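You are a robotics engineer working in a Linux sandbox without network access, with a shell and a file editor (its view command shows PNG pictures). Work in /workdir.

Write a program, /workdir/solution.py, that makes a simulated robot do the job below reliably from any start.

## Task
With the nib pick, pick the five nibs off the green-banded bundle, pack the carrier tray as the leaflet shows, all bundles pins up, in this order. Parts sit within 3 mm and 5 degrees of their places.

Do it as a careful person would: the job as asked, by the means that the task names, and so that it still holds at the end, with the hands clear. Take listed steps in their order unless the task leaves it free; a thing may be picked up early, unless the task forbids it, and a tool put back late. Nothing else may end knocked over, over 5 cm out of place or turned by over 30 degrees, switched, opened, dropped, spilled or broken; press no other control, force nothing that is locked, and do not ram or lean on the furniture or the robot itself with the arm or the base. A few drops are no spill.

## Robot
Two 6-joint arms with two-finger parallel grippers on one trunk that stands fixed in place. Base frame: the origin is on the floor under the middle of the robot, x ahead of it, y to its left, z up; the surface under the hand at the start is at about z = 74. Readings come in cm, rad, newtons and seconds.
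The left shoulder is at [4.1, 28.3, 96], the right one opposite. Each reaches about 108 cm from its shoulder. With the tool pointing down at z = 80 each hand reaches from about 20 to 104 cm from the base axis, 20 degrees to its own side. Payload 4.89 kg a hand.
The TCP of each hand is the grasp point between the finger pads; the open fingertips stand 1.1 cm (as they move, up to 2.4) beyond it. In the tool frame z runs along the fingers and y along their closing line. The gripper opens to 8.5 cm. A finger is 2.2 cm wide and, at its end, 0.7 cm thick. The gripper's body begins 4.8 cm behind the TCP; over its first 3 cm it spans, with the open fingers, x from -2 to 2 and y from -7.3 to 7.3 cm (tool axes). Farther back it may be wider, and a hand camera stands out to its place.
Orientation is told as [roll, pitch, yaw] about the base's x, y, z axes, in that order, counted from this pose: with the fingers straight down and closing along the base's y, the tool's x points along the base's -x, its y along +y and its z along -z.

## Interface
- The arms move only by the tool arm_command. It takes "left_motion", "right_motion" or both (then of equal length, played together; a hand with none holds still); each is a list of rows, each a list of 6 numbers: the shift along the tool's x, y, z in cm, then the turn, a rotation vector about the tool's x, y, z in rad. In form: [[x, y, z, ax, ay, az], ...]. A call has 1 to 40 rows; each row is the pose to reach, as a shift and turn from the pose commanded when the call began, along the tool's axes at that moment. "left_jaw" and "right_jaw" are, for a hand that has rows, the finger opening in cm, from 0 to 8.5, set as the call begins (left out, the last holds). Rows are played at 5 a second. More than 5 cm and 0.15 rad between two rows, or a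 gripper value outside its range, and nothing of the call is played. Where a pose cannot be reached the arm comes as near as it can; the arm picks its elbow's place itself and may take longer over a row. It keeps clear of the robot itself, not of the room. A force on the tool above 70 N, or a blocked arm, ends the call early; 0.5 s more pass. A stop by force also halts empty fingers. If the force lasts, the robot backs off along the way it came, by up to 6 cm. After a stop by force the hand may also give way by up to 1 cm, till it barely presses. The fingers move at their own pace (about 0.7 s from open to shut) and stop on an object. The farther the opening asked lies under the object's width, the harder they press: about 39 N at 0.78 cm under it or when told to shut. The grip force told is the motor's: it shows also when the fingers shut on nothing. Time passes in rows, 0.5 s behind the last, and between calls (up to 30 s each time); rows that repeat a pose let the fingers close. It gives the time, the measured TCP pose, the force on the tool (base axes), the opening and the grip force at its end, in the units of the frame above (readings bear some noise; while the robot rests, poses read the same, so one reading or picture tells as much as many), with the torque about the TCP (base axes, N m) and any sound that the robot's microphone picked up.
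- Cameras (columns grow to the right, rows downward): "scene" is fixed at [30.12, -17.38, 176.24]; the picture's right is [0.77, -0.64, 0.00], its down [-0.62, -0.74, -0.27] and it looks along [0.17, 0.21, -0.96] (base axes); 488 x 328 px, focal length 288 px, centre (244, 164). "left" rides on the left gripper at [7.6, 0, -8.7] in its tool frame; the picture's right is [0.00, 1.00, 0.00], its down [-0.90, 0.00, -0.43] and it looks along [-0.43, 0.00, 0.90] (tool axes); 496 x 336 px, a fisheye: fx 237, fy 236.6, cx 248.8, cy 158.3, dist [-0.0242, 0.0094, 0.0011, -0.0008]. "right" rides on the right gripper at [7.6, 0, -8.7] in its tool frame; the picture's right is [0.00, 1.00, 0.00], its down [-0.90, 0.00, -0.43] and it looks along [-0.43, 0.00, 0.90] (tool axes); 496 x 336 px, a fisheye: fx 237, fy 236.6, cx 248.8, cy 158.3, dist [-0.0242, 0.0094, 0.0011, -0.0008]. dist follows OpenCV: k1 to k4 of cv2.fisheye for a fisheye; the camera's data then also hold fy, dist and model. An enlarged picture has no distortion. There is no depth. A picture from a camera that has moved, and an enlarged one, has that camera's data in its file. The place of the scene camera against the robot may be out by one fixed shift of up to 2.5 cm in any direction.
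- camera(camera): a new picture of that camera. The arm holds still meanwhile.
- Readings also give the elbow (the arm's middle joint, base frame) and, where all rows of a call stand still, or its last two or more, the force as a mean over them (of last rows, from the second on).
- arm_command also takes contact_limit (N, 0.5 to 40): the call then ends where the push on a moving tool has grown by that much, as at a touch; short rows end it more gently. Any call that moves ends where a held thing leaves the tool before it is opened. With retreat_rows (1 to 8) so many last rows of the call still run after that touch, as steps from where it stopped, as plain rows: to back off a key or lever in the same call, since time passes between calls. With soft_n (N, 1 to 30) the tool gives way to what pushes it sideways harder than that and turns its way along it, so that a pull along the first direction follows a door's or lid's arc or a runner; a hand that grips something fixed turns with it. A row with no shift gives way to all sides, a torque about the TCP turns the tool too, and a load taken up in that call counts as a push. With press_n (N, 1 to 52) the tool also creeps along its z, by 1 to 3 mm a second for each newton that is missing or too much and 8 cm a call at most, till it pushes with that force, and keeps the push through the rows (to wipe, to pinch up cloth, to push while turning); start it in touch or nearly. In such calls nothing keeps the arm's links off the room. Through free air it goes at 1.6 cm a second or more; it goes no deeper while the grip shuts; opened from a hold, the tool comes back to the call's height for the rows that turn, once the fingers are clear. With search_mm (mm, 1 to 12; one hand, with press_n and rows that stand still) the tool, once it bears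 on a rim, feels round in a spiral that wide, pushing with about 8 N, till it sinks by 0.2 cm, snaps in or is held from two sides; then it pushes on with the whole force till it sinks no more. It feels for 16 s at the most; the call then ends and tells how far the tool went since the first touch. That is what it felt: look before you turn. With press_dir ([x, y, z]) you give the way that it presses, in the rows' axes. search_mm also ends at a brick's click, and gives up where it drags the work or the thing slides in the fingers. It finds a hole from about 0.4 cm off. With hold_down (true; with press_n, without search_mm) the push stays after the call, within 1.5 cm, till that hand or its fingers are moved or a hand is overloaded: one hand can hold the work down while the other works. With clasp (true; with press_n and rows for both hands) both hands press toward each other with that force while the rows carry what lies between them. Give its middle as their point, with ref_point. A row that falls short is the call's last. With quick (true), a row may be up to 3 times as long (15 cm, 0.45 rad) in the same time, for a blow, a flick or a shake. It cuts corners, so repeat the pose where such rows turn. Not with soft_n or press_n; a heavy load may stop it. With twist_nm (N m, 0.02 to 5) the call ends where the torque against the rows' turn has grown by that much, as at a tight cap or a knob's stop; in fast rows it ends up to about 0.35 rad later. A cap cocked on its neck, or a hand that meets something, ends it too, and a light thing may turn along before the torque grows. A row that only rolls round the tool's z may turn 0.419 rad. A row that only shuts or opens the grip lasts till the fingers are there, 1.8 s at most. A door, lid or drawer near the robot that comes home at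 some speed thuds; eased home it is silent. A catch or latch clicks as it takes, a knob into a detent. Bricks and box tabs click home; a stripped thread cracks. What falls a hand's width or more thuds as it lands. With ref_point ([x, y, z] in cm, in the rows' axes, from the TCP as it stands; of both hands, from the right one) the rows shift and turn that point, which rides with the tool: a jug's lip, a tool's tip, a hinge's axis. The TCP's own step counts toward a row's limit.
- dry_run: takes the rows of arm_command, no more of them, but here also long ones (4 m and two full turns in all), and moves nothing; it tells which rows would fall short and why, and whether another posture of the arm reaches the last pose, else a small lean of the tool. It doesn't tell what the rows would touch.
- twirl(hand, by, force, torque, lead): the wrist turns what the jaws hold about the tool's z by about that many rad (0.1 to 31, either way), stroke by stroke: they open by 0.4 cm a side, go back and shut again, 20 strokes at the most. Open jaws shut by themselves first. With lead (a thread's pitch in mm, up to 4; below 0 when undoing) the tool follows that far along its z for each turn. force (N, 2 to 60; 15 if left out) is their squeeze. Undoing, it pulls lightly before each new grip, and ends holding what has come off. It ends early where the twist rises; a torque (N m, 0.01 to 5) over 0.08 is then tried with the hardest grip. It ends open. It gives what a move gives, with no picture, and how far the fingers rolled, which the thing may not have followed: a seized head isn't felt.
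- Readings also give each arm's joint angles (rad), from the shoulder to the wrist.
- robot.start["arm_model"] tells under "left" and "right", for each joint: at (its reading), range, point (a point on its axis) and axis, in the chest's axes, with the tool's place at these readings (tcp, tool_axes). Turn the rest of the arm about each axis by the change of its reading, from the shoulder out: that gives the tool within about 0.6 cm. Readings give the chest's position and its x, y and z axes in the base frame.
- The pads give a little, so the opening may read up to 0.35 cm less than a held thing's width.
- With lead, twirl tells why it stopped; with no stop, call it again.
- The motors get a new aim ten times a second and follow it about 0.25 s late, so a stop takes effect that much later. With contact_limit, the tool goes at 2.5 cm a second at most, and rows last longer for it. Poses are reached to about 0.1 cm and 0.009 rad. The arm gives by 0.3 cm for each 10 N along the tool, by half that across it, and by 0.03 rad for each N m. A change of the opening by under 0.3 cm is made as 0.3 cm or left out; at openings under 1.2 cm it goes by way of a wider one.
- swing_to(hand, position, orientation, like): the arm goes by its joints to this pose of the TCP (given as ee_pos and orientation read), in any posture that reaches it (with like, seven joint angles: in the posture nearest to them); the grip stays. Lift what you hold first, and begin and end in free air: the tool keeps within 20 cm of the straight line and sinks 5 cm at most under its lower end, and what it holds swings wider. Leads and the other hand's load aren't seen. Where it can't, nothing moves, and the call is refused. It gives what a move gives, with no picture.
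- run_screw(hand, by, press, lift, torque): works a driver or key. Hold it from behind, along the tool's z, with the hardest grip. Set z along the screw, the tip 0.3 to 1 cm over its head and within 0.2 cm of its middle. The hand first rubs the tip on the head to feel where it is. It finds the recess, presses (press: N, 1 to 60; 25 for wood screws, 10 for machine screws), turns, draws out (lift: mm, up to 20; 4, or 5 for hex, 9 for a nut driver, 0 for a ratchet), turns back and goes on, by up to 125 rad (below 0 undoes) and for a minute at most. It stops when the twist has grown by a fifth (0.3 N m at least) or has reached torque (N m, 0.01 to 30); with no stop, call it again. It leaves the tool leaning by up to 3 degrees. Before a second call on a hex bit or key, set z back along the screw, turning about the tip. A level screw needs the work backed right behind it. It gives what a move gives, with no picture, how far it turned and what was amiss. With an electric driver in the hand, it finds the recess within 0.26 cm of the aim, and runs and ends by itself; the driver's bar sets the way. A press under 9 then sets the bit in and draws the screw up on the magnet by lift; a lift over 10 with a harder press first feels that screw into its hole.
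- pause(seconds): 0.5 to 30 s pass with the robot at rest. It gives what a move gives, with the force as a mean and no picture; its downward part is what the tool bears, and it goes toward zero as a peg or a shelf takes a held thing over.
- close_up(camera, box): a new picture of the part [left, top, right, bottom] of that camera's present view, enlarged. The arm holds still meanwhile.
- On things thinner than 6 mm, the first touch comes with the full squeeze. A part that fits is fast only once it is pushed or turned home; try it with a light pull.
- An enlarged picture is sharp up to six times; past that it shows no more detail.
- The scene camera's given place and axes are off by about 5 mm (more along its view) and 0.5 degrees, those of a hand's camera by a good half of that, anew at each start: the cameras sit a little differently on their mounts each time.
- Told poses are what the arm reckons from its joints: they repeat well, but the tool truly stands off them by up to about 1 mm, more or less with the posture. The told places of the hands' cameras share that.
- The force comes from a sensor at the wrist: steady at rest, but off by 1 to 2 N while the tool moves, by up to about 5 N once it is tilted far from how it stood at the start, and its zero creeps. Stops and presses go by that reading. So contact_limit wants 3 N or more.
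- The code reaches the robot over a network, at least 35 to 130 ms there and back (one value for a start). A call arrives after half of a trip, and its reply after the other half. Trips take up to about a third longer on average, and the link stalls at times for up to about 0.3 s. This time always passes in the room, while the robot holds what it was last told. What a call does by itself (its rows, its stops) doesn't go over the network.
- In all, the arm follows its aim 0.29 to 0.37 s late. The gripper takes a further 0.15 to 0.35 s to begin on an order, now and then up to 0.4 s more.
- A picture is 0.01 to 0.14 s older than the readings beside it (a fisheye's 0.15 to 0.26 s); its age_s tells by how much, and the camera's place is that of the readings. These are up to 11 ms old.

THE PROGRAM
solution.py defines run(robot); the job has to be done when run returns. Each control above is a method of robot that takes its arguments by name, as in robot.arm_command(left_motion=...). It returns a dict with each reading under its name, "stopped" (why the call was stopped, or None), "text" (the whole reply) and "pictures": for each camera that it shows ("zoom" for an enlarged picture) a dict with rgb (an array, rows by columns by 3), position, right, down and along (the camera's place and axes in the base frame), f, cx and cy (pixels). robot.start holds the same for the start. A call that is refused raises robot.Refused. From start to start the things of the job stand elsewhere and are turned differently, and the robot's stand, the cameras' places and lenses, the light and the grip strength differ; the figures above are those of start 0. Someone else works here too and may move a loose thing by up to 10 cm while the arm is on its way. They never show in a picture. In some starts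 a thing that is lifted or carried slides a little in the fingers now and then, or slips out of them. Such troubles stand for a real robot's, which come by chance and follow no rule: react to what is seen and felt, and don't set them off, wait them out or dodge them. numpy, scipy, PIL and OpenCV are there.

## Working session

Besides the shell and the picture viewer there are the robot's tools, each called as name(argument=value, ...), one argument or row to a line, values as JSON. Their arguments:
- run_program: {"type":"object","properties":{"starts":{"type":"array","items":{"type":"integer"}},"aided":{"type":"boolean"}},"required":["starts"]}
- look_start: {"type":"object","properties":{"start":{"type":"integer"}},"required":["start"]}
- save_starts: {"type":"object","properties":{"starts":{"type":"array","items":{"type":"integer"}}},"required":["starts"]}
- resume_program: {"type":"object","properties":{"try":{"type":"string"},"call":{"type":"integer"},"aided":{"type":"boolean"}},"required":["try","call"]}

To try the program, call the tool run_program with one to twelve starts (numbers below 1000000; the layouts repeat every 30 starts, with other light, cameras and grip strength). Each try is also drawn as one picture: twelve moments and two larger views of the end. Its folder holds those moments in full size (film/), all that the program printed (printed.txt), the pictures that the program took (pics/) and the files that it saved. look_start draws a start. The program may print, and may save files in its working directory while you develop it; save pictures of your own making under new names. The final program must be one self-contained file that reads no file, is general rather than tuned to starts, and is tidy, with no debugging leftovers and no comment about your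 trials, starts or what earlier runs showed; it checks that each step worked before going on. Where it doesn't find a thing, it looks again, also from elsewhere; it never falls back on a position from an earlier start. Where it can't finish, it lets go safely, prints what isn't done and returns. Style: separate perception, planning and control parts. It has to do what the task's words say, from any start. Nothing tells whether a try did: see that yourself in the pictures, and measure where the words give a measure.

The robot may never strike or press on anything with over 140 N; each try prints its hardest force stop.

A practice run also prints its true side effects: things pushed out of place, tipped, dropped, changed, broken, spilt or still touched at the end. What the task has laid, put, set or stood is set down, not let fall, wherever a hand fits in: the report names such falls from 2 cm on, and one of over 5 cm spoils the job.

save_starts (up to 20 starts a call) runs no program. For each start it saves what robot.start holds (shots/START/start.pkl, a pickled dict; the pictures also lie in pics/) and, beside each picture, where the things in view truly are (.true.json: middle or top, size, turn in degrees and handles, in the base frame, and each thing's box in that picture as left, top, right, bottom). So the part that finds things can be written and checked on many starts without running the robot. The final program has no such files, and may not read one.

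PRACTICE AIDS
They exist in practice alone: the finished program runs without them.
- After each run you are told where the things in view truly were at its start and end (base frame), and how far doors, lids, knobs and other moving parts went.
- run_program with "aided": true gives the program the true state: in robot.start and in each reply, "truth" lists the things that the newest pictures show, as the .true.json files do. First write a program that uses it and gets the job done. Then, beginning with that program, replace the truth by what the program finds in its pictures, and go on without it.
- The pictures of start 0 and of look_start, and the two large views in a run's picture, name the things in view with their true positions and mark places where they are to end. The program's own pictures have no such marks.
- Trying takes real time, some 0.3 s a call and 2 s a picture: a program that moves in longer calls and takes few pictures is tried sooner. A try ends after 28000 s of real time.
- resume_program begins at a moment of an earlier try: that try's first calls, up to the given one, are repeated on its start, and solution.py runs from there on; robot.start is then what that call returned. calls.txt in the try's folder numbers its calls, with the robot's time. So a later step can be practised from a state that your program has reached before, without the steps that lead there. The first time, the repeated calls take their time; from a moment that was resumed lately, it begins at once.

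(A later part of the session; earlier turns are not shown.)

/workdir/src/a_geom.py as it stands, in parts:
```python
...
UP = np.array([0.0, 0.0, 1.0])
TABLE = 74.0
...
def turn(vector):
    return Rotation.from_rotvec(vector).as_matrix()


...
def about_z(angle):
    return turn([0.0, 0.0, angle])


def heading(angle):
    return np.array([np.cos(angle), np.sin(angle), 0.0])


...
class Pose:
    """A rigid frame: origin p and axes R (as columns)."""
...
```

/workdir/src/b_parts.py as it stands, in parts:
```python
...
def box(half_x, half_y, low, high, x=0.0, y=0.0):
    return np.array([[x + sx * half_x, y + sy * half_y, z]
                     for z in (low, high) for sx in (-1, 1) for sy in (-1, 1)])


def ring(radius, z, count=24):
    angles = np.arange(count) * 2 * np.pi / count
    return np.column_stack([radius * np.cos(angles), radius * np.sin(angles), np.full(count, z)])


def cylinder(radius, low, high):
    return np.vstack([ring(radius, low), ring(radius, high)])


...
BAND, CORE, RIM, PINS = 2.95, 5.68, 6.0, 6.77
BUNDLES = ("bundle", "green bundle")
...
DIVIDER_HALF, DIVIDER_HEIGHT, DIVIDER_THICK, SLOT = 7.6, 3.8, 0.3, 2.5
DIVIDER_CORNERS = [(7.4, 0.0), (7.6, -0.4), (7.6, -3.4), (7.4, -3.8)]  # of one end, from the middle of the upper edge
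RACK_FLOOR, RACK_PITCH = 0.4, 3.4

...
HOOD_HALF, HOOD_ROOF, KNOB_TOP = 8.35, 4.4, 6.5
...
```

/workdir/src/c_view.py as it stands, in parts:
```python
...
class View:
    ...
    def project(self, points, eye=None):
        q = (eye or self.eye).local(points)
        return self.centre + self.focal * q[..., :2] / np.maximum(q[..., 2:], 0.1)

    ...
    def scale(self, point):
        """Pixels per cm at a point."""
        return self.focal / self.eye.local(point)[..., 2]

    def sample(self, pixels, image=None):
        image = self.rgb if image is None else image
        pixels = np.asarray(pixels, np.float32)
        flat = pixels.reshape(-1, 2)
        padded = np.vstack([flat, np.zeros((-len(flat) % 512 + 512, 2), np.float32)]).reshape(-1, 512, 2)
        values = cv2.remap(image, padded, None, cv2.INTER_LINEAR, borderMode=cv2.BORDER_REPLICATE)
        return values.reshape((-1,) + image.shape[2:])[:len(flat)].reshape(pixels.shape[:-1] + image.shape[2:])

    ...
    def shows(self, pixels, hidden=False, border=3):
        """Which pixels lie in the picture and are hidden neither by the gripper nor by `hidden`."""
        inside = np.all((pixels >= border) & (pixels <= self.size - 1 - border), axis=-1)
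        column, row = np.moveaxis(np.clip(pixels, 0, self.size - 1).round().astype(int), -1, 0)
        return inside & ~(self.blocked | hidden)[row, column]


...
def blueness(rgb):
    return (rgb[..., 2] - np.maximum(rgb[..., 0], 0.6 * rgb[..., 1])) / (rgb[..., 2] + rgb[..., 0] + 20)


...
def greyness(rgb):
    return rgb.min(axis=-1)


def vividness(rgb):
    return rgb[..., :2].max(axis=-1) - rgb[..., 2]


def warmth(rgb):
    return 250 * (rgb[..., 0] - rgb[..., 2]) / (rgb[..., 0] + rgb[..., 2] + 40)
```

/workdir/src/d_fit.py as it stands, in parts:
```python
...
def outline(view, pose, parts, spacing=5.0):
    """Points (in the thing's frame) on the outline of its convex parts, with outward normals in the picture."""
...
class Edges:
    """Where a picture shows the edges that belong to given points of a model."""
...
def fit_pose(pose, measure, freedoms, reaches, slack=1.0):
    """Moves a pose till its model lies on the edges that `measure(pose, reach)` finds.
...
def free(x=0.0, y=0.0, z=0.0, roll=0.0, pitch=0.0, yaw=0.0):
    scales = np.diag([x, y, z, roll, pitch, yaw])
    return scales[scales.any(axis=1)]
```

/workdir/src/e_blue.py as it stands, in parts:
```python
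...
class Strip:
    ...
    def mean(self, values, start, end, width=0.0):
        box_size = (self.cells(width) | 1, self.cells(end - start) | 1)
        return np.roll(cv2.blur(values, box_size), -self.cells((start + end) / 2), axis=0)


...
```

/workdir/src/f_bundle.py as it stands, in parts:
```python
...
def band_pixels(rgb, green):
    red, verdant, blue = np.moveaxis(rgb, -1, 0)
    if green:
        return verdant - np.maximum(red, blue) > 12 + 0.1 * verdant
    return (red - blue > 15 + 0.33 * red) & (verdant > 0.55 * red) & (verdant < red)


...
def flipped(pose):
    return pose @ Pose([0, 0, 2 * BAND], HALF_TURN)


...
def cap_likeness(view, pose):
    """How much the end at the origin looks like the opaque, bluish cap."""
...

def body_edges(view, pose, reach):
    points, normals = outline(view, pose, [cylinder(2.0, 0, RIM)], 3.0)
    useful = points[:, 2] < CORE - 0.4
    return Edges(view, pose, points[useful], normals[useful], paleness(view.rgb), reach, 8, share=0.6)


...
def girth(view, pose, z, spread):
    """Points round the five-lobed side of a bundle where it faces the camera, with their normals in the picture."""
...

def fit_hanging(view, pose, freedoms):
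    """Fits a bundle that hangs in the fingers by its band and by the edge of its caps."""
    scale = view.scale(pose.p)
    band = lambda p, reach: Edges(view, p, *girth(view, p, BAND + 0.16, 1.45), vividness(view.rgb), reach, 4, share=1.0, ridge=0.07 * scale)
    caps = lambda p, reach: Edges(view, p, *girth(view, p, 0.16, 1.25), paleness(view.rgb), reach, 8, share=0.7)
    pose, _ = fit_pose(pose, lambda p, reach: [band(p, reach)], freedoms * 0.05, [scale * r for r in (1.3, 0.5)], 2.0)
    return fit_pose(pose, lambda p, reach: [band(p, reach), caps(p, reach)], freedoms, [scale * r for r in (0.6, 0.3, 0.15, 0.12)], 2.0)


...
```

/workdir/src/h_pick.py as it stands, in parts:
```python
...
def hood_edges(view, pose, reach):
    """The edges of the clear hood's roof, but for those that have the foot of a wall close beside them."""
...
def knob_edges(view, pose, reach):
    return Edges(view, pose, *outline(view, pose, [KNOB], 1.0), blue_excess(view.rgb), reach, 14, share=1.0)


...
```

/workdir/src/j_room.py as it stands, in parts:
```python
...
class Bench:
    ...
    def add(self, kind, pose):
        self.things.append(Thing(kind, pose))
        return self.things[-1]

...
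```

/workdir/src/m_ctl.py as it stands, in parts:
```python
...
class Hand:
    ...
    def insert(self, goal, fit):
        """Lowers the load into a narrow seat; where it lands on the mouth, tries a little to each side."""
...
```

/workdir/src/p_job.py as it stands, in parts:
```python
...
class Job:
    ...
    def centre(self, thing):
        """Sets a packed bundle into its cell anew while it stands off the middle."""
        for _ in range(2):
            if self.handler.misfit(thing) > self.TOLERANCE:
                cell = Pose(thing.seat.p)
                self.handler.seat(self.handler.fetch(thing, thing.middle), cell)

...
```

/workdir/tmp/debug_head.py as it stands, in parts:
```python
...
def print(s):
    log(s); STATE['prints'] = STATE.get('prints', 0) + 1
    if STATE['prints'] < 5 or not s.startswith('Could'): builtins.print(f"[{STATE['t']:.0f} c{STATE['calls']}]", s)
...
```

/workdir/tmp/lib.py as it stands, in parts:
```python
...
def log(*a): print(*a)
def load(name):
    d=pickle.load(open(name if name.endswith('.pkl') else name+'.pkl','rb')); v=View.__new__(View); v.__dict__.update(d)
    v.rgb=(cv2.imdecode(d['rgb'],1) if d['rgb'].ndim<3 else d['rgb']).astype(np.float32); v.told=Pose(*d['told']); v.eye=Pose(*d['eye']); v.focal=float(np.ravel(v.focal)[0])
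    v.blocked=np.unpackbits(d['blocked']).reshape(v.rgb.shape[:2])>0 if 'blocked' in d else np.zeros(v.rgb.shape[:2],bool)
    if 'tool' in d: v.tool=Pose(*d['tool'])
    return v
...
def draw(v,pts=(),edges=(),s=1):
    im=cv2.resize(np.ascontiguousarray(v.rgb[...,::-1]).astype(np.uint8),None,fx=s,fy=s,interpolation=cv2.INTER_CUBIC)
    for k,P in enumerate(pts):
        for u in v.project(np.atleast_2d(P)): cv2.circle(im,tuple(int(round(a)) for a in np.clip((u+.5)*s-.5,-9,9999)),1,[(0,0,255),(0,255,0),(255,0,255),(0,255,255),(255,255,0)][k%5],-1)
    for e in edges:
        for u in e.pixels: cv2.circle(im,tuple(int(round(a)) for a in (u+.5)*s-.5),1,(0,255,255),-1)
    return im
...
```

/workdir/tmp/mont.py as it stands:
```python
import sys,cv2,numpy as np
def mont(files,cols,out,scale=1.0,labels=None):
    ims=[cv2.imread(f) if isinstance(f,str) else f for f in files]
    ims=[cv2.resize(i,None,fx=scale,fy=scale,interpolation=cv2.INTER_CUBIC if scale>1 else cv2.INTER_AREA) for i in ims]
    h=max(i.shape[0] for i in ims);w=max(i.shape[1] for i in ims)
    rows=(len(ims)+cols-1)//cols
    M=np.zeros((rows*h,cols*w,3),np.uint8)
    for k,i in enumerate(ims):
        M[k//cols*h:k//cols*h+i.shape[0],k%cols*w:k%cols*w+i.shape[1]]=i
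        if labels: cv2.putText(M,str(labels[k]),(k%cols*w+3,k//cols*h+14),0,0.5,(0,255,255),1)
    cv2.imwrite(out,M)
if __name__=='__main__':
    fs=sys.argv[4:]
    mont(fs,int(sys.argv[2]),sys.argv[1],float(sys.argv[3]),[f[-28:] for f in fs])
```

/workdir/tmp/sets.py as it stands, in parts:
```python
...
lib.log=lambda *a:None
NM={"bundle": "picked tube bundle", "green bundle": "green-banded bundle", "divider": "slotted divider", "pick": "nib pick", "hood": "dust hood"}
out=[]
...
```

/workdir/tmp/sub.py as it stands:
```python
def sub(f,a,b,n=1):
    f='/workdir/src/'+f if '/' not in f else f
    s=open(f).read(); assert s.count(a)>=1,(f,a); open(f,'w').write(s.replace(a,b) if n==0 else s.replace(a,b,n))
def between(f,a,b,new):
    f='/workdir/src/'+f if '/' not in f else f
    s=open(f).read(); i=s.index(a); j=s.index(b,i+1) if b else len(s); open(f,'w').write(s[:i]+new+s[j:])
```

```bash
cd /workdir && cat > src/i_fallen.py <<'EOF'


# -------------------------------------------------- perception: fallen things
# A fallen thing may lean on others, so its pose is searched in all freedoms, in views from several sides.
# The search starts at a mark that shows from all sides, and is scored by probes: pairs of points of which
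# the first should be the brighter one in some channel, by about `full`.

Probe = collections.namedtuple("Probe", "channel bright dull full")
Search = collections.namedtuple("Search", "marked marks attitudes probes reach least")


def log_grey(rgb):
    return np.log(greyness(rgb) + 10)


def blurred(image, sigma):
    return cv2.GaussianBlur(np.float32(image), (0, 0), sigma)


def attitudes(yaws, pitches, rolls):
    """All rotations that combine the given angles in degrees."""
    return Rotation.from_euler("ZYX", list(itertools.product(yaws, pitches, rolls)), degrees=True).as_matrix()


def probe(channel, points, step, full, inset=0.0):
    points, step = np.array(points, float), np.array(step, float)
    return Probe(channel, points - inset * step, points + (1 - inset) * step, full)


def band_search(green):
    waist = ring(2.08, BAND, 24)
    return Search(lambda rgb, scale: 3 * blurred(band_pixels(rgb, green), 0.15 * scale), waist[:1],
                  attitudes(range(0, 360, 12), range(-90, 1, 12), range(0, 180, 12)),
                  [probe(vividness, np.vstack([waist, waist]), np.repeat([UP, -UP], 24, axis=0) * 0.6, 15)], 2.0, 0.25)


def hood_search():
    blue = lambda rgb: np.clip(blueness(rgb), 0, 0.5)
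    outward = np.repeat([heading(k * np.pi / 2) for k in range(4)], 12, axis=0)
    edge = outward * HOOD_HALF + np.cross(UP, outward) * np.tile(np.linspace(-7.6, 7.6, 12), 4)[:, None] + UP * HOOD_ROOF
    return Search(lambda rgb, scale: 5 * (blurred(blue(rgb), 0.6 * scale) - blurred(blue(rgb), 2.0 * scale)), [UP * 5.4],
                  attitudes(range(0, 90, 3), range(-36, 37, 4), range(-36, 37, 4)),
                  [probe(log_grey, edge, outward * 0.5, 0.05, 0.5), probe(blue_excess, ring(0.8, 5.4, 8), ring(1.5, 0, 8), 200)], 8.0, 0.3)


def pick_search():
    shaft, sides = np.outer(np.repeat(np.linspace(-4.4, 3.8, 9), 2), [1, 0, 0]), np.tile([[0, 1, 0], [0, -1, 0]], (9, 1))
    return Search(lambda rgb, scale: (blurred(warmth(rgb), 0.25 * scale) - blurred(warmth(rgb), scale)) / 8, shaft[::4],
                  attitudes(range(0, 360, 4), range(-40, 41, 5), [0]),
                  [probe(warmth, shaft, sides, 20), probe(log_grey, [[4.6, 0, 0], [5.0, 0, 0]], [-10.6, 0, 0], 1.0),
                   probe(warmth, [[-4.4, 0, 0], [3.8, 0, 0]], [[-1, 0, 0], [0.8, 0, 0]], 20)], 5.0, 0.5)


def divider_search():
    def slots(rgb, scale):
        disc = cv2.getStructuringElement(cv2.MORPH_ELLIPSE, (int(0.9 * scale) | 1,) * 2)
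        return 8 * blurred(np.minimum(cv2.morphologyEx(log_grey(rgb), cv2.MORPH_BLACKHAT, disc), 0.5), 0.3 * scale)

    beside = np.array([[x + side * 0.6, 0, z] for x in (-SLOT, SLOT) for side in (-1, 1) for z in (0.4, 1.0, 1.5)])
    long = np.array([[x, 0, side * DIVIDER_HEIGHT / 2] for x in (-6.8, -5.3, -3.8, -1.2, 0, 1.2, 3.8, 5.3, 6.8) for side in (-1, 1)])
    ends = np.array([[side * DIVIDER_HALF, 0, z] for side in (-1, 1) for z in (-1.2, 0, 1.2)])
    return Search(slots, [[SLOT, 0, 1.0]], attitudes(range(0, 360, 3), range(-32, 33, 4), range(0, 360, 15)),
                  [probe(log_grey, beside, (np.sign(beside) * SLOT - beside) * [1, 0, 0], 0.2),
                   probe(log_grey, long, np.sign(long) * [0, 0, 0.6], 0.2, 0.5),
                   probe(log_grey, ends, np.sign(ends) * [0.6, 0, 0], 0.2, 0.5)], 6.0, 0.5)


SEARCHES = {"bundle": lambda: band_search(False), "green bundle": lambda: band_search(True),
            "hood": hood_search, "pick": pick_search, "divider": divider_search}


def sightings(views, marked, centre, half, count=12):
    """The points over the bench at which at least three views show a mark, the clearest first."""
    grid = np.moveaxis(np.mgrid[-half:half:0.25, -half:half:0.25, 0.1:14:0.25], 0, -1) + [*centre[:2], TABLE]
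    shown = []
    for view in views:
        pixels = view.project(grid)
        shown.append(view.sample(pixels, marked(view.rgb, view.scale(centre))) * view.shows(pixels))
    shown = np.sort(shown, axis=0)
    score = np.tanh(shown).mean(axis=0) * (shown[-3] > 0.3)
    peaks = (score == ndimage.maximum_filter(score, 9)) & (score > 0)
    return grid[peaks][np.argsort(-score[peaks])[:count]]


class Scorer:
    """Tells how well poses of a thing explain some views, which are blurred by about `blur` cm."""

    def __init__(self, views, probes, centre, blur):
        self.views, self.probes = views, probes
        self.images = [[blurred(probe.channel(view.rgb), blur * view.scale(centre)) for view in views] for probe in probes]

    def __call__(self, origins, rotations, depth=None):
        scores = []
        for probe, images in list(zip(self.probes, self.images))[:depth]:
            bright, dull = (points @ rotations.transpose(0, 2, 1) + origins[:, None] for points in (probe.bright, probe.dull))
            for view, image in zip(self.views, images):
                a, b = view.project(bright), view.project(dull)
                scores.append(np.mean(np.tanh((view.sample(a, image) - view.sample(b, image)) / probe.full) * view.shows(a), axis=1))
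        return np.mean(scores, axis=0)

    def climb(self, pose, step, reach):
        """The best pose in the neighbourhood, with its score; a step turns the thing's parts at `reach` as far as it shifts."""
        twists = np.array(list(itertools.product((0, -step, step), repeat=6))) / [1, 1, 1, reach, reach, reach]
        middle = np.mean([probe.bright.mean(axis=0) for probe in self.probes], axis=0)
        for _ in range(6):
            rotations = turn(twists[:, 3:]) @ pose.R
            origins = pose(middle) + twists[:, :3] - rotations @ middle
            scores = self(origins, rotations)
            pose = Pose(origins[scores.argmax()], rotations[scores.argmax()])
            if scores.argmax() == 0:
                break
        return pose, float(scores.max())


def fallen(kind, views, centre, half):
    """Poses, in any attitude, of the things of a kind that lie within about `half` cm of a point; the clearest first."""
    search = SEARCHES[kind]()
    coarse, fine = (Scorer(views, search.probes, centre, blur) for blur in (0.2, 0.08))
    rotations = np.repeat(search.attitudes, len(search.marks), axis=0)
    offsets = (search.attitudes @ np.transpose(search.marks)).transpose(0, 2, 1).reshape(-1, 3)
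    found = []
    for point in sightings(views, search.marked, centre, half):
        origins = point - offsets
        likely = np.argsort(-coarse(origins, rotations, 1))[:2000]
        best = likely[coarse(origins[likely], rotations[likely]).argmax()]
        pose = Pose(origins[best], rotations[best])
        for scorer, step in ((coarse, 0.25), (fine, 0.12), (fine, 0.05)):
            pose, score = scorer.climb(pose, step, search.reach)
        found.append((score, pose))
    return sorted(found, key=lambda pair: -pair[0])
EOF
cat > tmp/tf.py <<'EOF'
from lib import *
import lib,time; lib.log=lambda *a:None
S=pickle.load(open('tmp/sets.pkl','rb'))
MID={'bundle':[0,0,BAND],'green bundle':[0,0,BAND],'hood':[0,0,3.2]}
ims=[]
for i in map(int,sys.argv[1:]):
    d,kind,ns,T=S[i]; views=[load(f'{d}/v{n:03d}') for n in ns]; c=np.array([T['centre'][0]+2,T['centre'][1]-3,76.0])
    t=time.time(); F=fallen(kind,views,c,12); t=time.time()-t
    print(i,d[5:],kind,T['centre'],T['tilt'],'time',round(t,1))
    for s,p in F[:5]: print('    ',round(s,2),(p(MID.get(kind,[0,0,0]))-T['centre']).round(2),'tilt',np.degrees(np.arccos(p.R[2,2])).round())
    se=SEARCHES[kind]()
    for v in views[:3]:
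        ims.append(cv2.resize(draw(v,[p(np.vstack([q.bright for q in se.probes])) for s,p in F[:2]],s=1),(400,400),interpolation=cv2.INTER_AREA))
cv2.imwrite('tmp/o.png',np.vstack([np.hstack(ims[i:i+3]) for i in range(0,len(ims),3)]))
EOF
python3 tmp/tf.py 0 3 6 7 9 12 14 1 8 10 11 13 15 2 4 5
```

```text
0 022_start30 pick [50.4, -5.6, 75.1] 13 time 4.3
     0.84 [0.09 0.11 0.67] tilt 10.0
     0.84 [0.07 0.09 0.62] tilt 18.0
     0.64 [ 1.42 -1.19 10.84] tilt 2.0
     0.63 [ 1.85 -0.83 10.32] tilt 2.0
     0.58 [  7.09 -14.81  -1.45] tilt 39.0
3 022_start42 pick [65.2, -1.4, 74.5] 90 time 4.2
     0.62 [0.65 5.16 4.61] tilt 18.0
     0.61 [1.2  5.81 1.45] tilt 15.0
     0.61 [1.19 5.79 1.47] tilt 21.0
     0.6 [-1.11 -7.81  3.76] tilt 23.0
     0.6 [1.22 2.08 3.85] tilt 13.0
6 022_start51 pick [51.2, -8.1, 74.5] 90 time 4.4
     0.77 [ -2.93 -11.84  -1.14] tilt 52.0
     0.76 [  4.48 -11.9    3.99] tilt 35.0
     0.75 [  4.96 -12.56   2.92] tilt 34.0
     0.75 [  6.54 -14.85  -1.01] tilt 31.0
     0.74 [  4.29 -11.74   3.96] tilt 40.0
7 022_start57 pick [60.1, -14.4, 74.7] 88 time 4.4
     0.69 [ 0.54 -3.4   0.72] tilt 7.0
     0.68 [-1.58 -5.5   0.8 ] tilt 12.0
     0.68 [ 7.15 -9.92  5.16] tilt 47.0
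     0.67 [  5.09 -11.51   1.06] tilt 19.0
     0.67 [  5.38 -12.03   0.02] tilt 15.0
9 023_start34 hood [73.7, -10.7, 78.9] 12 time 2.0
     0.77 [-0.04  0.03 -0.25] tilt 11.0
     0.18 [-2.61  9.04 -1.18] tilt 16.0
12 023_start48 hood [79.6, -11.6, 80.5] 25 time 3.4
     0.64 [ 0.12 -0.12  0.13] tilt 26.0
     0.27 [-8.88  7.54 -3.36] tilt 42.0
     0.19 [ -6.97 -10.91  -6.66] tilt 37.0
     0.12 [-9.06 -9.39 -0.66] tilt 39.0
14 023_start52 hood [84.9, -14.3, 78.9] 12 time 6.8
     0.69 [-0.11  0.03  0.12] tilt 13.0
     0.35 [-8.54 -1.14 -3.8 ] tilt 38.0
     0.33 [-11.39   9.48  -2.97] tilt 46.0
     0.27 [ -9.6  -11.09  -5.35] tilt 15.0
     0.22 [-8.74 -5.87 -4.61] tilt 19.0
1 022_start35 bundle [72.1, -21.9, 76.3] 90 time 0.6
     0.68 [0.   0.32 0.41] tilt 92.0
8 023_start30 bundle [59.3, -26.2, 79.5] 159 time 1.6
     0.57 [-4.01 -1.83 -3.22] tilt 96.0
     0.49 [-1.42 -1.75 -0.34] tilt 84.0
     0.47 [-2.57 -1.75  0.22] tilt 86.0
     0.33 [ 1.9   1.18 -3.35] tilt 87.0
     0.33 [ 1.88  1.17 -3.33] tilt 87.0
10 023_start39 bundle [60.3, -18.6, 76.0] 90 time 0.4
     0.67 [0.3  0.31 0.65] tilt 95.0
11 023_start39 bundle [65.3, -1.4, 77.9] 40 time 0.8
     0.55 [-0.61 -0.13 -0.68] tilt 64.0
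     0.35 [ -6.69 -13.96  -1.98] tilt 77.0
13 023_start51 bundle [51.7, 24.5, 76.3] 90 time 0.7
     0.85 [5.1  0.31 1.06] tilt 87.0
     0.82 [-0.33 -0.16  0.85] tilt 83.0
15 023_start58 bundle [73.7, -22.1, 79.6] 31 time 1.4
     0.73 [-6.77 -1.62 -3.05] tilt 82.0
     0.54 [-1.88  0.53 -1.04] tilt 85.0
     0.48 [-0.45 -0.18 -0.89] tilt 50.0
     0.33 [-6.6  -2.75  4.91] tilt 98.0
2 022_start39 divider [72.1, 18.8, 76.5] 90 time 6.8
     1.0 [ 0.01 -0.15  0.03] tilt 87.0
     0.63 [ 0.16  3.81 -1.11] tilt 50.0
     0.58 [ 9.55  0.08 -1.25] tilt 137.0
     0.54 [12.48 -1.83  0.58] tilt 160.0
     0.5 [-2.47  1.43 -1.13] tilt 19.0
4 022_start43 divider [85.1, 19.0, 75.3] 94 time 7.0
     0.76 [ 0.85 -0.29  0.5 ] tilt 134.0
     0.74 [ 1.55 -0.58 -0.99] tilt 8.0
     0.58 [2.67 5.06 0.5 ] tilt 140.0
     0.48 [2.77 5.29 0.34] tilt 114.0
     0.47 [ 0.5  -6.68  2.05] tilt 159.0
5 022_start48 divider [73.7, 19.2, 75.5] 137 time 5.4
     0.53 [-0.28  1.87 -1.28] tilt 32.0
     0.52 [-0.38  2.51 -0.32] tilt 133.0
     0.47 [-5.02 -6.27 -0.31] tilt 30.0
     0.46 [-0.04 -0.22  1.37] tilt 77.0
     0.45 [11.43  4.44  0.73] tilt 169.0
```

```bash
cd /workdir && ls src && python3 tmp/tf.py 2 4 5 | grep start
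```

```text
a_geom.py
b_kin.py
b_parts.py
c_view.py
d_fit.py
e_blue.py
f_bundle.py
g_divider.py
h_pick.py
i_fallen.py
i_refit.py
j_room.py
k_plan.py
m_ctl.py
n_scout.py
p_job.py
2 022_start39 divider [72.1, 18.8, 76.5] 90 time 6.1
4 022_start43 divider [85.1, 19.0, 75.3] 94 time 6.0
5 022_start48 divider [73.7, 19.2, 75.5] 137 time 4.4
```

View /workdir/tmp/o.png

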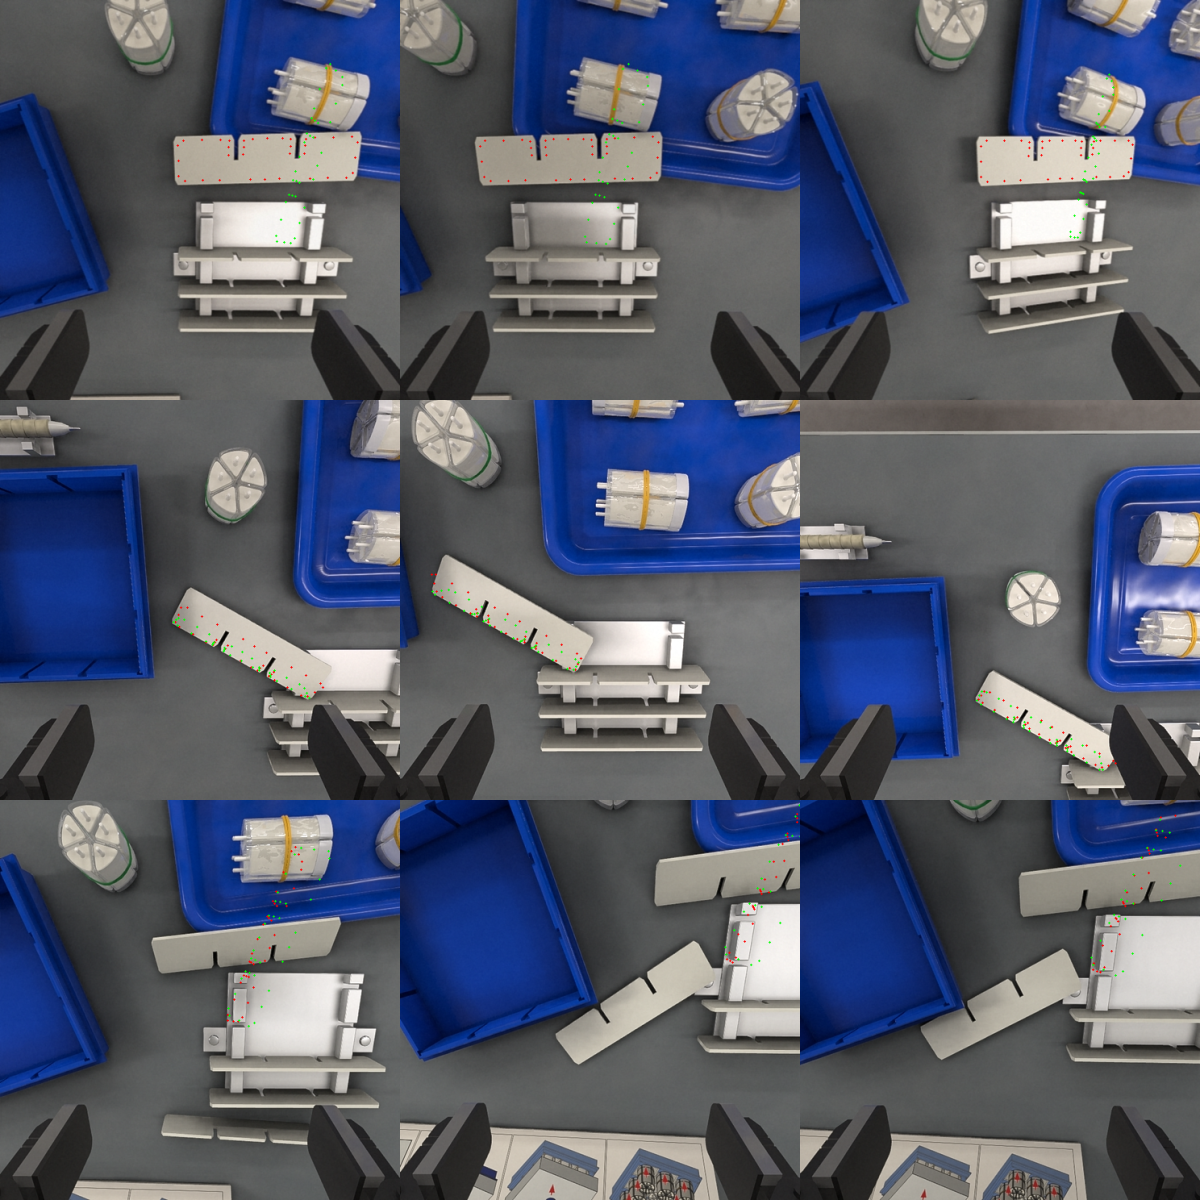

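```bash
cd /workdir && cat > src/i_fallen.py <<'EOF'


# -------------------------------------------------- perception: fallen things
# A fallen thing may lean on others, so its pose is searched in all freedoms, in views from several sides.
# The search starts at marks that show from all sides, and is scored by probes: pairs of points of which
# the first should be brighter in some channel by about `full`, or, where that is negative, about as bright.
# The probes of a thing that is round about its z axis are given with x toward the camera.

Probe = collections.namedtuple("Probe", "channel first second full")
Search = collections.namedtuple("Search", "marked marks attitudes probes is_round least")


def log_grey(rgb):
    return np.log(greyness(rgb) + 10)


def tint(rgb):
    return np.clip(warmth(rgb), -5, 35)


def blurred(image, sigma):
    return cv2.GaussianBlur(np.float32(image), (0, 0), sigma)


def attitudes(order, *angles):
    """All rotations that combine the given Euler angles in degrees."""
    return Rotation.from_euler(order, list(itertools.product(*angles)), degrees=True).as_matrix()


def probe(channel, points, step, full):
    """Compares the points with those one step on."""
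    return Probe(channel, np.array(points, float), np.add(points, step), full)


def lattice(xs, ys, zs):
    return np.array(list(itertools.product(xs, ys, zs)), float)


def bundle_search(green):
    waist = np.array([heading(a) * 2.08 + UP * BAND for a in np.linspace(-1.2, 1.2, 9)])
    probes = [probe(vividness, waist, UP * side * 0.6, 15) for side in (-1, 1)]
    probes += [probe(log_grey, lattice([0], [side * 1.7], (0.5, 1.3, 2.1, 3.8, 4.6, 5.3)), [0, side * 0.7, 0], 0.3) for side in (-1, 1)]
    return Search(lambda rgb, scale: 3 * blurred(band_pixels(rgb, green), 0.15 * scale), [[2.08, 0, BAND]],
                  attitudes("ZYZ", range(0, 360, 12), range(6, 90, 12), range(90, 271, 30)), probes, True, 0.5)


def hood_search():
    blue = lambda rgb: np.clip(blueness(rgb), 0, 0.5)
    edge = lattice([HOOD_HALF - 0.25], np.linspace(-7.6, 7.6, 10), [HOOD_ROOF])
    probes = [probe(blue_excess, ring(0.7, 5.4, 8), ring(1.5, 0, 8), 60)]
    probes += [probe(log_grey, edge @ about_z(angle).T, heading(angle) * 0.5, 0.04) for angle in np.arange(4) * np.pi / 2]
    return Search(lambda rgb, scale: 5 * (blurred(blue(rgb), 0.6 * scale) - blurred(blue(rgb), 2.0 * scale)), [UP * 5.4],
                  attitudes("ZYX", range(0, 90, 4), range(-36, 37, 6), range(-36, 37, 6)), probes, False, 0.45)


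def pick_search():
    shaft = lattice([0], [0], np.linspace(-4.3, 3.7, 9))
    probes = [probe(tint, shaft, [0, side * 1.0, 0], 12) for side in (-1, 1)]
    probes += [probe(log_grey, [UP * -4.3], UP * -1.5, 0.7), probe(log_grey, [UP * 5.0], UP * -10.8, 1.0),
               probe(tint, [UP * 3.6], UP * 1.1, 12), probe(tint, shaft[:-1], UP, -12)]
    return Search(lambda rgb, scale: (blurred(tint(rgb), 0.25 * scale) - blurred(tint(rgb), scale)) / 6, shaft[::2],
                  attitudes("ZYZ", range(0, 360, 5), range(50, 131, 8), [0]), probes, True, 0.6)


def divider_search():
    def slots(rgb, scale):
        disc = cv2.getStructuringElement(cv2.MORPH_ELLIPSE, (int(0.9 * scale) | 1,) * 2)
        return 8 * blurred(np.minimum(cv2.morphologyEx(log_grey(rgb), cv2.MORPH_BLACKHAT, disc), 0.5), 0.3 * scale)

    beside = lattice([x + side for x in (-SLOT, SLOT) for side in (-0.6, 0.6)], [0], (0.4, 1.0, 1.5))
    along, ends = (-6.8, -5.3, -3.8, -1.2, 0, 1.2, 3.8, 5.3, 6.8), lattice((-7.3, 7.3), [0], (-1.2, 0, 1.2))
    probes = [probe(log_grey, beside, (np.sign(beside) * SLOT - beside) * [1, 0, 0], 0.2), probe(log_grey, ends, np.sign(ends) * [0.6, 0, 0], 0.2),
              probe(log_grey, lattice(np.arange(-6.8, 6, 1.7), [0], [-1.0]), [1.7, 0, 0], -0.15),
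              probe(log_grey, lattice(along, [0], [-1.3]), UP * 2.6, -0.15)]
    probes += [probe(log_grey, lattice(along, [0], [side * 1.6]), UP * side * 0.6, 0.2) for side in (-1, 1)]
    return Search(slots, [[SLOT, 0, 1.0]], attitudes("ZYX", range(0, 360, 4), range(-30, 31, 6), range(0, 360, 20)), probes, False, 0.55)


SEARCHES = {"bundle": lambda: bundle_search(False), "green bundle": lambda: bundle_search(True),
            "hood": hood_search, "pick": pick_search, "divider": divider_search}


def sightings(views, marked, centre, half, count=16):
    """The points over the bench at which at least three views show a mark, the clearest first."""
    grid = np.moveaxis(np.mgrid[-half:half:0.25, -half:half:0.25, 0.1:14:0.25], 0, -1) + [*centre[:2], TABLE]
    shown = []
    for view in views:
        pixels = view.project(grid)
        shown.append(view.sample(pixels, marked(view.rgb, view.scale(centre))) * view.shows(pixels))
    shown = np.sort(shown, axis=0)
    score = np.tanh(shown).mean(axis=0) * (shown[-3] > 0.3)
    peaks = (score == ndimage.maximum_filter(score, 9)) & (score > 0)
    return grid[peaks][np.argsort(-score[peaks])[:count]]


class Scorer:
    """Tells how well poses of a thing explain some views, which are blurred by about `blur` cm."""

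    def __init__(self, views, search, centre, blur):
        self.views, self.search = views, search
        self.images = [{probe.channel: blurred(probe.channel(view.rgb), blur * view.scale(centre)) for probe in search.probes} for view in views]

    def __call__(self, origins, rotations, depth=None):
        probes = self.search.probes[:depth]
        sums, seen = np.zeros((2, len(probes), len(origins)))
        for view, images in zip(self.views, self.images):
            axes = rotations.transpose(0, 2, 1)
            if self.search.is_round:
                side = np.cross(axes[:, 2], view.eye.p - origins)
                side /= np.linalg.norm(side, axis=1, keepdims=True)
                axes = np.stack([np.cross(side, axes[:, 2]), side, axes[:, 2]], axis=1)
            for index, (channel, first, second, full) in enumerate(probes):
                first, second = (view.project(points @ axes + origins[:, None]) for points in (first, second))
                step, shown = np.tanh((view.sample(first, images[channel]) - view.sample(second, images[channel])) / full), view.shows(first)
                sums[index] += np.mean(shown * (step if full > 0 else 1 - 2 * np.abs(step)), axis=1)
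                seen[index] += shown.mean(axis=1)
        shares = sums / np.maximum(seen, 0.7 * len(self.views))
        return 0.7 * shares.mean(axis=0) + 0.3 * shares.min(axis=0)

    def climb(self, origins, rotations, step, random, tries=24):
        """Moves each pose to the best of some random ones about `step` cm from it; gives the poses and their scores."""
        points = np.vstack([probe.first for probe in self.search.probes])
        middle, count = points.mean(axis=0), len(origins)
        reach = np.sqrt(np.sum(points.var(axis=0)) - points.var(axis=0) + 0.5)
        twists = random.normal(size=(count, tries, 6)) * (random.random((count, tries, 6)) < 0.6) * step
        twists[:, 0] = 0
        turned = rotations[:, None] @ turn((twists[..., 3:] / reach).reshape(-1, 3)).reshape(count, tries, 3, 3)
        shifted = (origins + rotations @ middle)[:, None] + twists[..., :3] - turned @ middle
        scores = self(shifted.reshape(-1, 3), turned.reshape(-1, 3, 3)).reshape(count, tries)
        best = np.arange(count), scores.argmax(axis=1)
        return shifted[best], turned[best], scores[best]


def fallen(kind, views, centre, half):
    """Poses, in any attitude, of the things of a kind that lie within about `half` cm of a point; the clearest first."""
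    search, random, found = SEARCHES[kind](), np.random.default_rng(0), []
    coarse, fine = (Scorer(views, search, centre, blur) for blur in (0.25, 0.08))
    turns = np.repeat(search.attitudes, len(search.marks), axis=0)
    offsets = (search.attitudes @ np.transpose(search.marks)).transpose(0, 2, 1).reshape(-1, 3)
    for point in sightings(views, search.marked, centre, half):
        likely = np.argsort(-coarse(point - offsets, turns, 1))[:1500]
        origins, rotations = point - offsets[likely], turns[likely]
        scores = coarse(origins, rotations)
        for count, step in ((96, 0.5), (64, 0.4), (32, 0.3), (16, 0.3), (8, 0.2), (6, 0.2), (4, 0.12), (2, 0.12), (1, 0.06)):
            kept = np.argsort(-scores)[:count]
            origins, rotations, scores = (coarse if step > 0.25 else fine).climb(origins[kept], rotations[kept], step, random, 24 + 200 // count)
        found.append((scores[0], Pose(origins[0], rotations[0])))
    return sorted(found, key=lambda pair: -pair[0])
EOF
sed -i 's/q.bright/q.first/; s/F\[:5\]/F[:3]/' tmp/tf.py; python3 tmp/tf.py 9 12 14 1 8 10 11 13 15 2 4 5 0 3 6 7
```

```text
9 023_start34 hood [73.7, -10.7, 78.9] 12 time 1.1
     1.0 [-0.09  0.   -0.03] tilt 12.0
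     0.31 [-3.28  9.08 -0.79] tilt 12.0
12 023_start48 hood [79.6, -11.6, 80.5] 25 time 1.7
     0.79 [ 0.21 -0.01  0.34] tilt 27.0
     0.36 [-9.16 10.02 -3.62] tilt 34.0
     0.24 [-7.64 -9.38  0.08] tilt 64.0
14 023_start52 hood [84.9, -14.3, 78.9] 12 time 3.0
     0.85 [-0.17  0.29 -0.05] tilt 10.0
     0.45 [-9.06 -8.58 -5.17] tilt 58.0
     0.4 [-9.51 -1.53 -4.34] tilt 9.0
1 022_start35 bundle [72.1, -21.9, 76.3] 90 time 0.5
     1.0 [ 0.21  0.39 -0.33] tilt 93.0
8 023_start30 bundle [59.3, -26.2, 79.5] 159 time 1.3
     0.79 [-4.2  -2.02 -3.02] tilt 92.0
     0.78 [-0.09  0.15  0.47] tilt 22.0
     0.74 [-0.15  0.08  0.27] tilt 30.0
10 023_start39 bundle [60.3, -18.6, 76.0] 90 time 0.5
     0.99 [ 0.32  0.11 -0.01] tilt 92.0
11 023_start39 bundle [65.3, -1.4, 77.9] 40 time 0.8
     0.95 [-0.47 -0.09 -0.63] tilt 58.0
     0.61 [ -4.7  -17.17  -1.93] tilt 89.0
13 023_start51 bundle [51.7, 24.5, 76.3] 90 time 0.6
     1.0 [5.58 0.4  0.07] tilt 81.0
     1.0 [-0.46 -0.51 -0.19] tilt 103.0
15 023_start58 bundle [73.7, -22.1, 79.6] 31 time 1.1
     1.0 [-6.65 -1.72 -3.16] tilt 87.0
     0.92 [-0.27  0.14 -0.5 ] tilt 38.0
     0.92 [-0.28  0.17 -0.39] tilt 37.0
2 022_start39 divider [72.1, 18.8, 76.5] 90 time 6.9
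     0.89 [ 0.   -0.32  0.29] tilt 85.0
     0.29 [ 5.84  6.91 -1.31] tilt 78.0
     0.28 [4.25 8.52 0.36] tilt 21.0
4 022_start43 divider [85.1, 19.0, 75.3] 94 time 7.0
     0.71 [ 0.14  0.02 -0.04] tilt 105.0
     0.7 [ 0.04 -0.03  0.1 ] tilt 106.0
     0.29 [-4.93  0.71  0.51] tilt 55.0
5 022_start48 divider [73.7, 19.2, 75.5] 137 time 5.2
     0.35 [7.64 0.81 2.53] tilt 155.0
     0.28 [  5.95 -16.67  11.13] tilt 72.0
     0.28 [4.11 0.57 0.62] tilt 92.0
0 022_start30 pick [50.4, -5.6, 75.1] 13 time 3.7
     0.92 [0.12 0.22 0.33] tilt 102.0
     0.92 [0.11 0.24 0.45] tilt 103.0
     0.92 [0.16 0.21 0.07] tilt 99.0
3 022_start42 pick [65.2, -1.4, 74.5] 90 time 3.7
     0.71 [-0.59 -0.12  4.17] tilt 67.0
     0.71 [0.14 0.46 0.42] tilt 106.0
     0.71 [-0.18  0.72  1.84] tilt 118.0
6 022_start51 pick [51.2, -8.1, 74.5] 90 time 3.7
     0.94 [-0.15  0.2  -0.12] tilt 92.0
     0.94 [-0.16  0.17 -0.1 ] tilt 90.0
     0.94 [-0.18  0.18  0.04] tilt 90.0
7 022_start57 pick [60.1, -14.4, 74.7] 88 time 2.9
     0.9 [0.14 0.41 0.16] tilt 79.0
     0.9 [0.11 0.44 0.65] tilt 75.0
     0.89 [-0.31  0.04 -0.09] tilt 100.0
```

```bash
cd /workdir && cat tmp/sub.py && python3 - <<'EOF'
import sys; sys.path.insert(0,'tmp')
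from sub import *
f='src/i_fallen.py'
sub(f,'''# The probes of a thing that is round about its z axis are given with x toward the camera.

Probe = collections.namedtuple("Probe", "channel first second full")
Search = collections.namedtuple("Search", "marked marks attitudes probes is_round least")
''','''# A thing that is round about its x or z axis has its probes given with the other of the two toward the camera.

Probe = collections.namedtuple("Probe", "channel first second full")
Search = collections.namedtuple("Search", "marked marks attitudes probes round_axis edges")
''')
sub(f,'''def probe(channel''','''def facing(rotations, axis, toward):
    """Rotations spun about their own x or z axis till the other of the two is nearest to a direction."""
    own = rotations[..., axis]
    side = np.cross(own, toward) * (axis - 1)
    side /= np.linalg.norm(side, axis=-1, keepdims=True)
    return np.stack([own, side, np.cross(side, own) * (axis - 1)][::1 - axis], axis=-1)


def probe(channel''')
sub(f,'''range(90, 271, 30)), probes, True, 0.5)''','''range(90, 271, 30)), probes, 2,
                  lambda view, pose, reach: [body_edges(view, pose, reach, 0.4), band_edges(view, pose, reach, 1.1)])''')
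sub(f,'''range(-36, 37, 6)), probes, False, 0.45)''','''range(-36, 37, 6)), probes, None,
                  lambda view, pose, reach: [hood_edges(view, pose, reach), knob_edges(view, pose, reach)])''')
between(f,'def pick_search','def divider_search','''def pick_search():
    shaft, along = lattice(np.linspace(-4.3, 3.7, 9), [0], [0]), heading(0)
    probes = [probe(tint, shaft, [0, side * 1.0, 0], 12) for side in (-1, 1)]
    probes += [probe(log_grey, [along * -4.3], along * -1.5, 0.7), probe(log_grey, [along * 5.0], along * -10.8, 1.0),
               probe(tint, [along * 3.6], along * 1.1, 12), probe(tint, shaft[:-1], along, -12)]
    return Search(lambda rgb, scale: (blurred(tint(rgb), 0.25 * scale) - blurred(tint(rgb), scale)) / 6, shaft[::2],
                  attitudes("ZYX", range(0, 360, 5), range(-40, 41, 8), [0]), probes, 0, pick_edges)


''')
sub(f,'''range(0, 360, 20)), probes, False, 0.55)''','''range(0, 360, 20)), probes, None,
                  lambda view, pose, reach: [Edges(view, pose, *outline(view, pose, [PLATE]), greyness(view.rgb), reach, 6, share=0.9)])''')
sub(f,'''            axes = rotations.transpose(0, 2, 1)
            if self.search.is_round:
                side = np.cross(axes[:, 2], view.eye.p - origins)
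                side /= np.linalg.norm(side, axis=1, keepdims=True)
                axes = np.stack([np.cross(side, axes[:, 2]), side, axes[:, 2]], axis=1)
''','''            axis = self.search.round_axis
            axes = (rotations if axis is None else facing(rotations, axis, view.eye.p - origins)).transpose(0, 2, 1)
''')
between(f,'def fallen',None,'''def best_near(point, coarse, fine):
    """The best pose that has one of its marks at about a point, with its score."""
    search, random = coarse.search, np.random.default_rng(0)
    rotations = np.repeat(search.attitudes, len(search.marks), axis=0)
    origins = point - (search.attitudes @ np.transpose(search.marks)).transpose(0, 2, 1).reshape(-1, 3)
    likely = np.argsort(-coarse(origins, rotations, 1))[:1500]
    origins, rotations = origins[likely], rotations[likely]
    scores = coarse(origins, rotations)
    for count, step in ((96, 0.5), (64, 0.4), (32, 0.3), (16, 0.3), (8, 0.2), (6, 0.2), (4, 0.12), (1, 0.1)):
        kept = np.argsort(-scores)[:count]
        origins, rotations, scores = (coarse if step > 0.25 else fine).climb(origins[kept], rotations[kept], step, random, 24 + 200 // count)
    return Pose(origins[0], rotations[0]), scores[0]


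def fallen(kind, views, centre, half):
    """Poses, in any attitude, of the things of a kind that lie within about `half` cm of a point; the clearest first."""
    search, found = SEARCHES[kind](), []
    coarse, fine = (Scorer(views, search, centre, blur) for blur in (0.25, 0.08))
    measure = lambda pose, reach: [edges for view in views for edges in search.edges(view, pose, reach)]
    for point in sightings(views, search.marked, centre, half):
        pose, score = best_near(point, coarse, fine)
        if score < 0.5:
            continue
        pose, share = fit_pose(pose, measure, free(0.3, 0.3, 0.3, 0.08, 0.08, 0.08), np.array([0.6, 0.4, 0.25, 0.2]) * views[0].scale(pose.p), 1.3)
        if kind in BUNDLES:
            pose = max((pose, flipped(pose)), key=lambda end: sum(cap_likeness(view, end) or 0 for view in views))
        if search.round_axis is not None:
            pose.R = facing(pose.R, search.round_axis, UP)
        found.append((score + share, pose, score, share))
    return sorted(found, key=lambda hit: -hit[0])
''')
f='src/f_bundle.py'
sub(f,'''def body_edges(view, pose, reach):
    points, normals = outline(view, pose, [cylinder(2.0, 0, RIM)], 3.0)
    useful = points[:, 2] < CORE - 0.4
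''','''def body_edges(view, pose, reach, start=-1.0):
    """The outline of a bundle, from a distance off its cap end to short of its clear rim."""
    points, normals = outline(view, pose, [cylinder(2.0, 0, RIM)], 3.0)
    useful = (points[:, 2] > start) & (points[:, 2] < CORE - 0.4)
''')
sub(f,'''def fit_hanging(view''','''def band_edges(view, pose, reach, spread, height=BAND):
    return Edges(view, pose, *girth(view, pose, height, spread), vividness(view.rgb), reach, 4, share=1.0, ridge=0.07 * view.scale(pose.p))


def fit_hanging(view''')
sub(f,'''    band = lambda p, reach: Edges(view, p, *girth(view, p, BAND + 0.16, 1.45), vividness(view.rgb), reach, 4, share=1.0, ridge=0.07 * scale)
''','''    band = lambda p, reach: band_edges(view, p, reach, 1.45, BAND + 0.16)
''')
sub('src/b_parts.py','RACK_FLOOR, RACK_PITCH','PLATE = box(DIVIDER_HALF, DIVIDER_THICK / 2, -DIVIDER_HEIGHT / 2, DIVIDER_HEIGHT / 2)\nRACK_FLOOR, RACK_PITCH')
EOF
sed -i "s/for s,p in F\[:3\]: print('    ',round(s,2),/for _,p,s,sh in F[:3]: print('    ',round(s,2),round(sh,2),/; s/for s,p in F\[:2\]/for _,p,s,sh in F[:2]/; s/'bundle':\[0,0,BAND\],'green bundle':\[0,0,BAND\]/'bundle':[0,0,3.39],'green bundle':[0,0,3.39]/" tmp/tf.py;  python3 tmp/tf.py 9 12 14 1 8 10 11 13 15 2 4 0 3 6 7
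```

```text
def sub(f,a,b,n=1):
    f='/workdir/src/'+f if '/' not in f else f
    s=open(f).read(); assert s.count(a)>=1,(f,a); open(f,'w').write(s.replace(a,b) if n==0 else s.replace(a,b,n))
def between(f,a,b,new):
    f='/workdir/src/'+f if '/' not in f else f
    s=open(f).read(); i=s.index(a); j=s.index(b,i+1) if b else len(s); open(f,'w').write(s[:i]+new+s[j:])
9 023_start34 hood [73.7, -10.7, 78.9] 12 time 1.3
     1.0 0.99 [-0.1   0.03 -0.17] tilt 11.0
12 023_start48 hood [79.6, -11.6, 80.5] 25 time 1.7
     0.78 0.95 [0.16 0.03 0.06] tilt 25.0
14 023_start52 hood [84.9, -14.3, 78.9] 12 time 3.0
     0.85 0.98 [-0.05  0.03 -0.09] tilt 12.0
1 022_start35 bundle [72.1, -21.9, 76.3] 90 time 0.7
     1.0 0.92 [ 0.03 -0.04 -0.08] tilt 90.0
8 023_start30 bundle [59.3, -26.2, 79.5] 159 time 2.5
     0.77 0.92 [-0.09 -0.02 -0.01] tilt 160.0
     0.77 0.92 [-0.09 -0.04 -0.03] tilt 159.0
     0.79 0.72 [-4.07 -1.59 -3.17] tilt 90.0
10 023_start39 bundle [60.3, -18.6, 76.0] 90 time 0.7
     0.98 0.83 [-0.05 -0.08  0.02] tilt 91.0
11 023_start39 bundle [65.3, -1.4, 77.9] 40 time 1.4
     0.95 0.95 [ 0.14 -0.11  0.02] tilt 41.0
     0.62 0.9 [ -4.97 -17.23  -1.97] tilt 92.0
13 023_start51 bundle [51.7, 24.5, 76.3] 90 time 1.0
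     1.0 0.95 [-0.09 -0.   -0.01] tilt 93.0
     1.0 0.91 [ 5.55 -0.2  -0.32] tilt 92.0
15 023_start58 bundle [73.7, -22.1, 79.6] 31 time 2.0
     1.0 0.91 [-6.7  -1.35 -3.3 ] tilt 91.0
     0.92 0.94 [-0.01  0.12  0.13] tilt 28.0
     0.91 0.92 [-0.02  0.13  0.12] tilt 28.0
2 022_start39 divider [72.1, 18.8, 76.5] 90 time 6.7
     0.89 0.95 [-0.02 -0.15  0.11] tilt 90.0
4 022_start43 divider [85.1, 19.0, 75.3] 94 time 6.8
     0.71 0.87 [0.09 0.09 0.07] tilt 96.0
     0.7 0.87 [0.09 0.09 0.07] tilt 96.0
0 022_start30 pick [50.4, -5.6, 75.1] 13 time 5.0
     0.92 0.98 [-0.06  0.09  0.44] tilt 12.0
     0.92 0.98 [-0.06  0.09  0.44] tilt 12.0
     0.92 0.98 [-0.06  0.09  0.44] tilt 12.0
3 022_start42 pick [65.2, -1.4, 74.5] 90 time 5.5
     0.72 0.67 [0.03 0.03 0.49] tilt 5.0
     0.71 0.68 [0.05 0.03 0.37] tilt 4.0
     0.7 0.68 [0.05 0.03 0.35] tilt 4.0
6 022_start51 pick [51.2, -8.1, 74.5] 90 time 5.3
     0.94 1.0 [-0.06  0.04  0.23] tilt 3.0
     0.94 1.0 [-0.06  0.04  0.23] tilt 3.0
     0.94 1.0 [-0.06  0.04  0.23] tilt 3.0
7 022_start57 pick [60.1, -14.4, 74.7] 88 time 6.1
     0.89 1.0 [-0.01  0.06  0.11] tilt 3.0
     0.89 1.0 [-0.01  0.06  0.1 ] tilt 3.0
     0.89 1.0 [-0.01  0.06  0.11] tilt 3.0
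```

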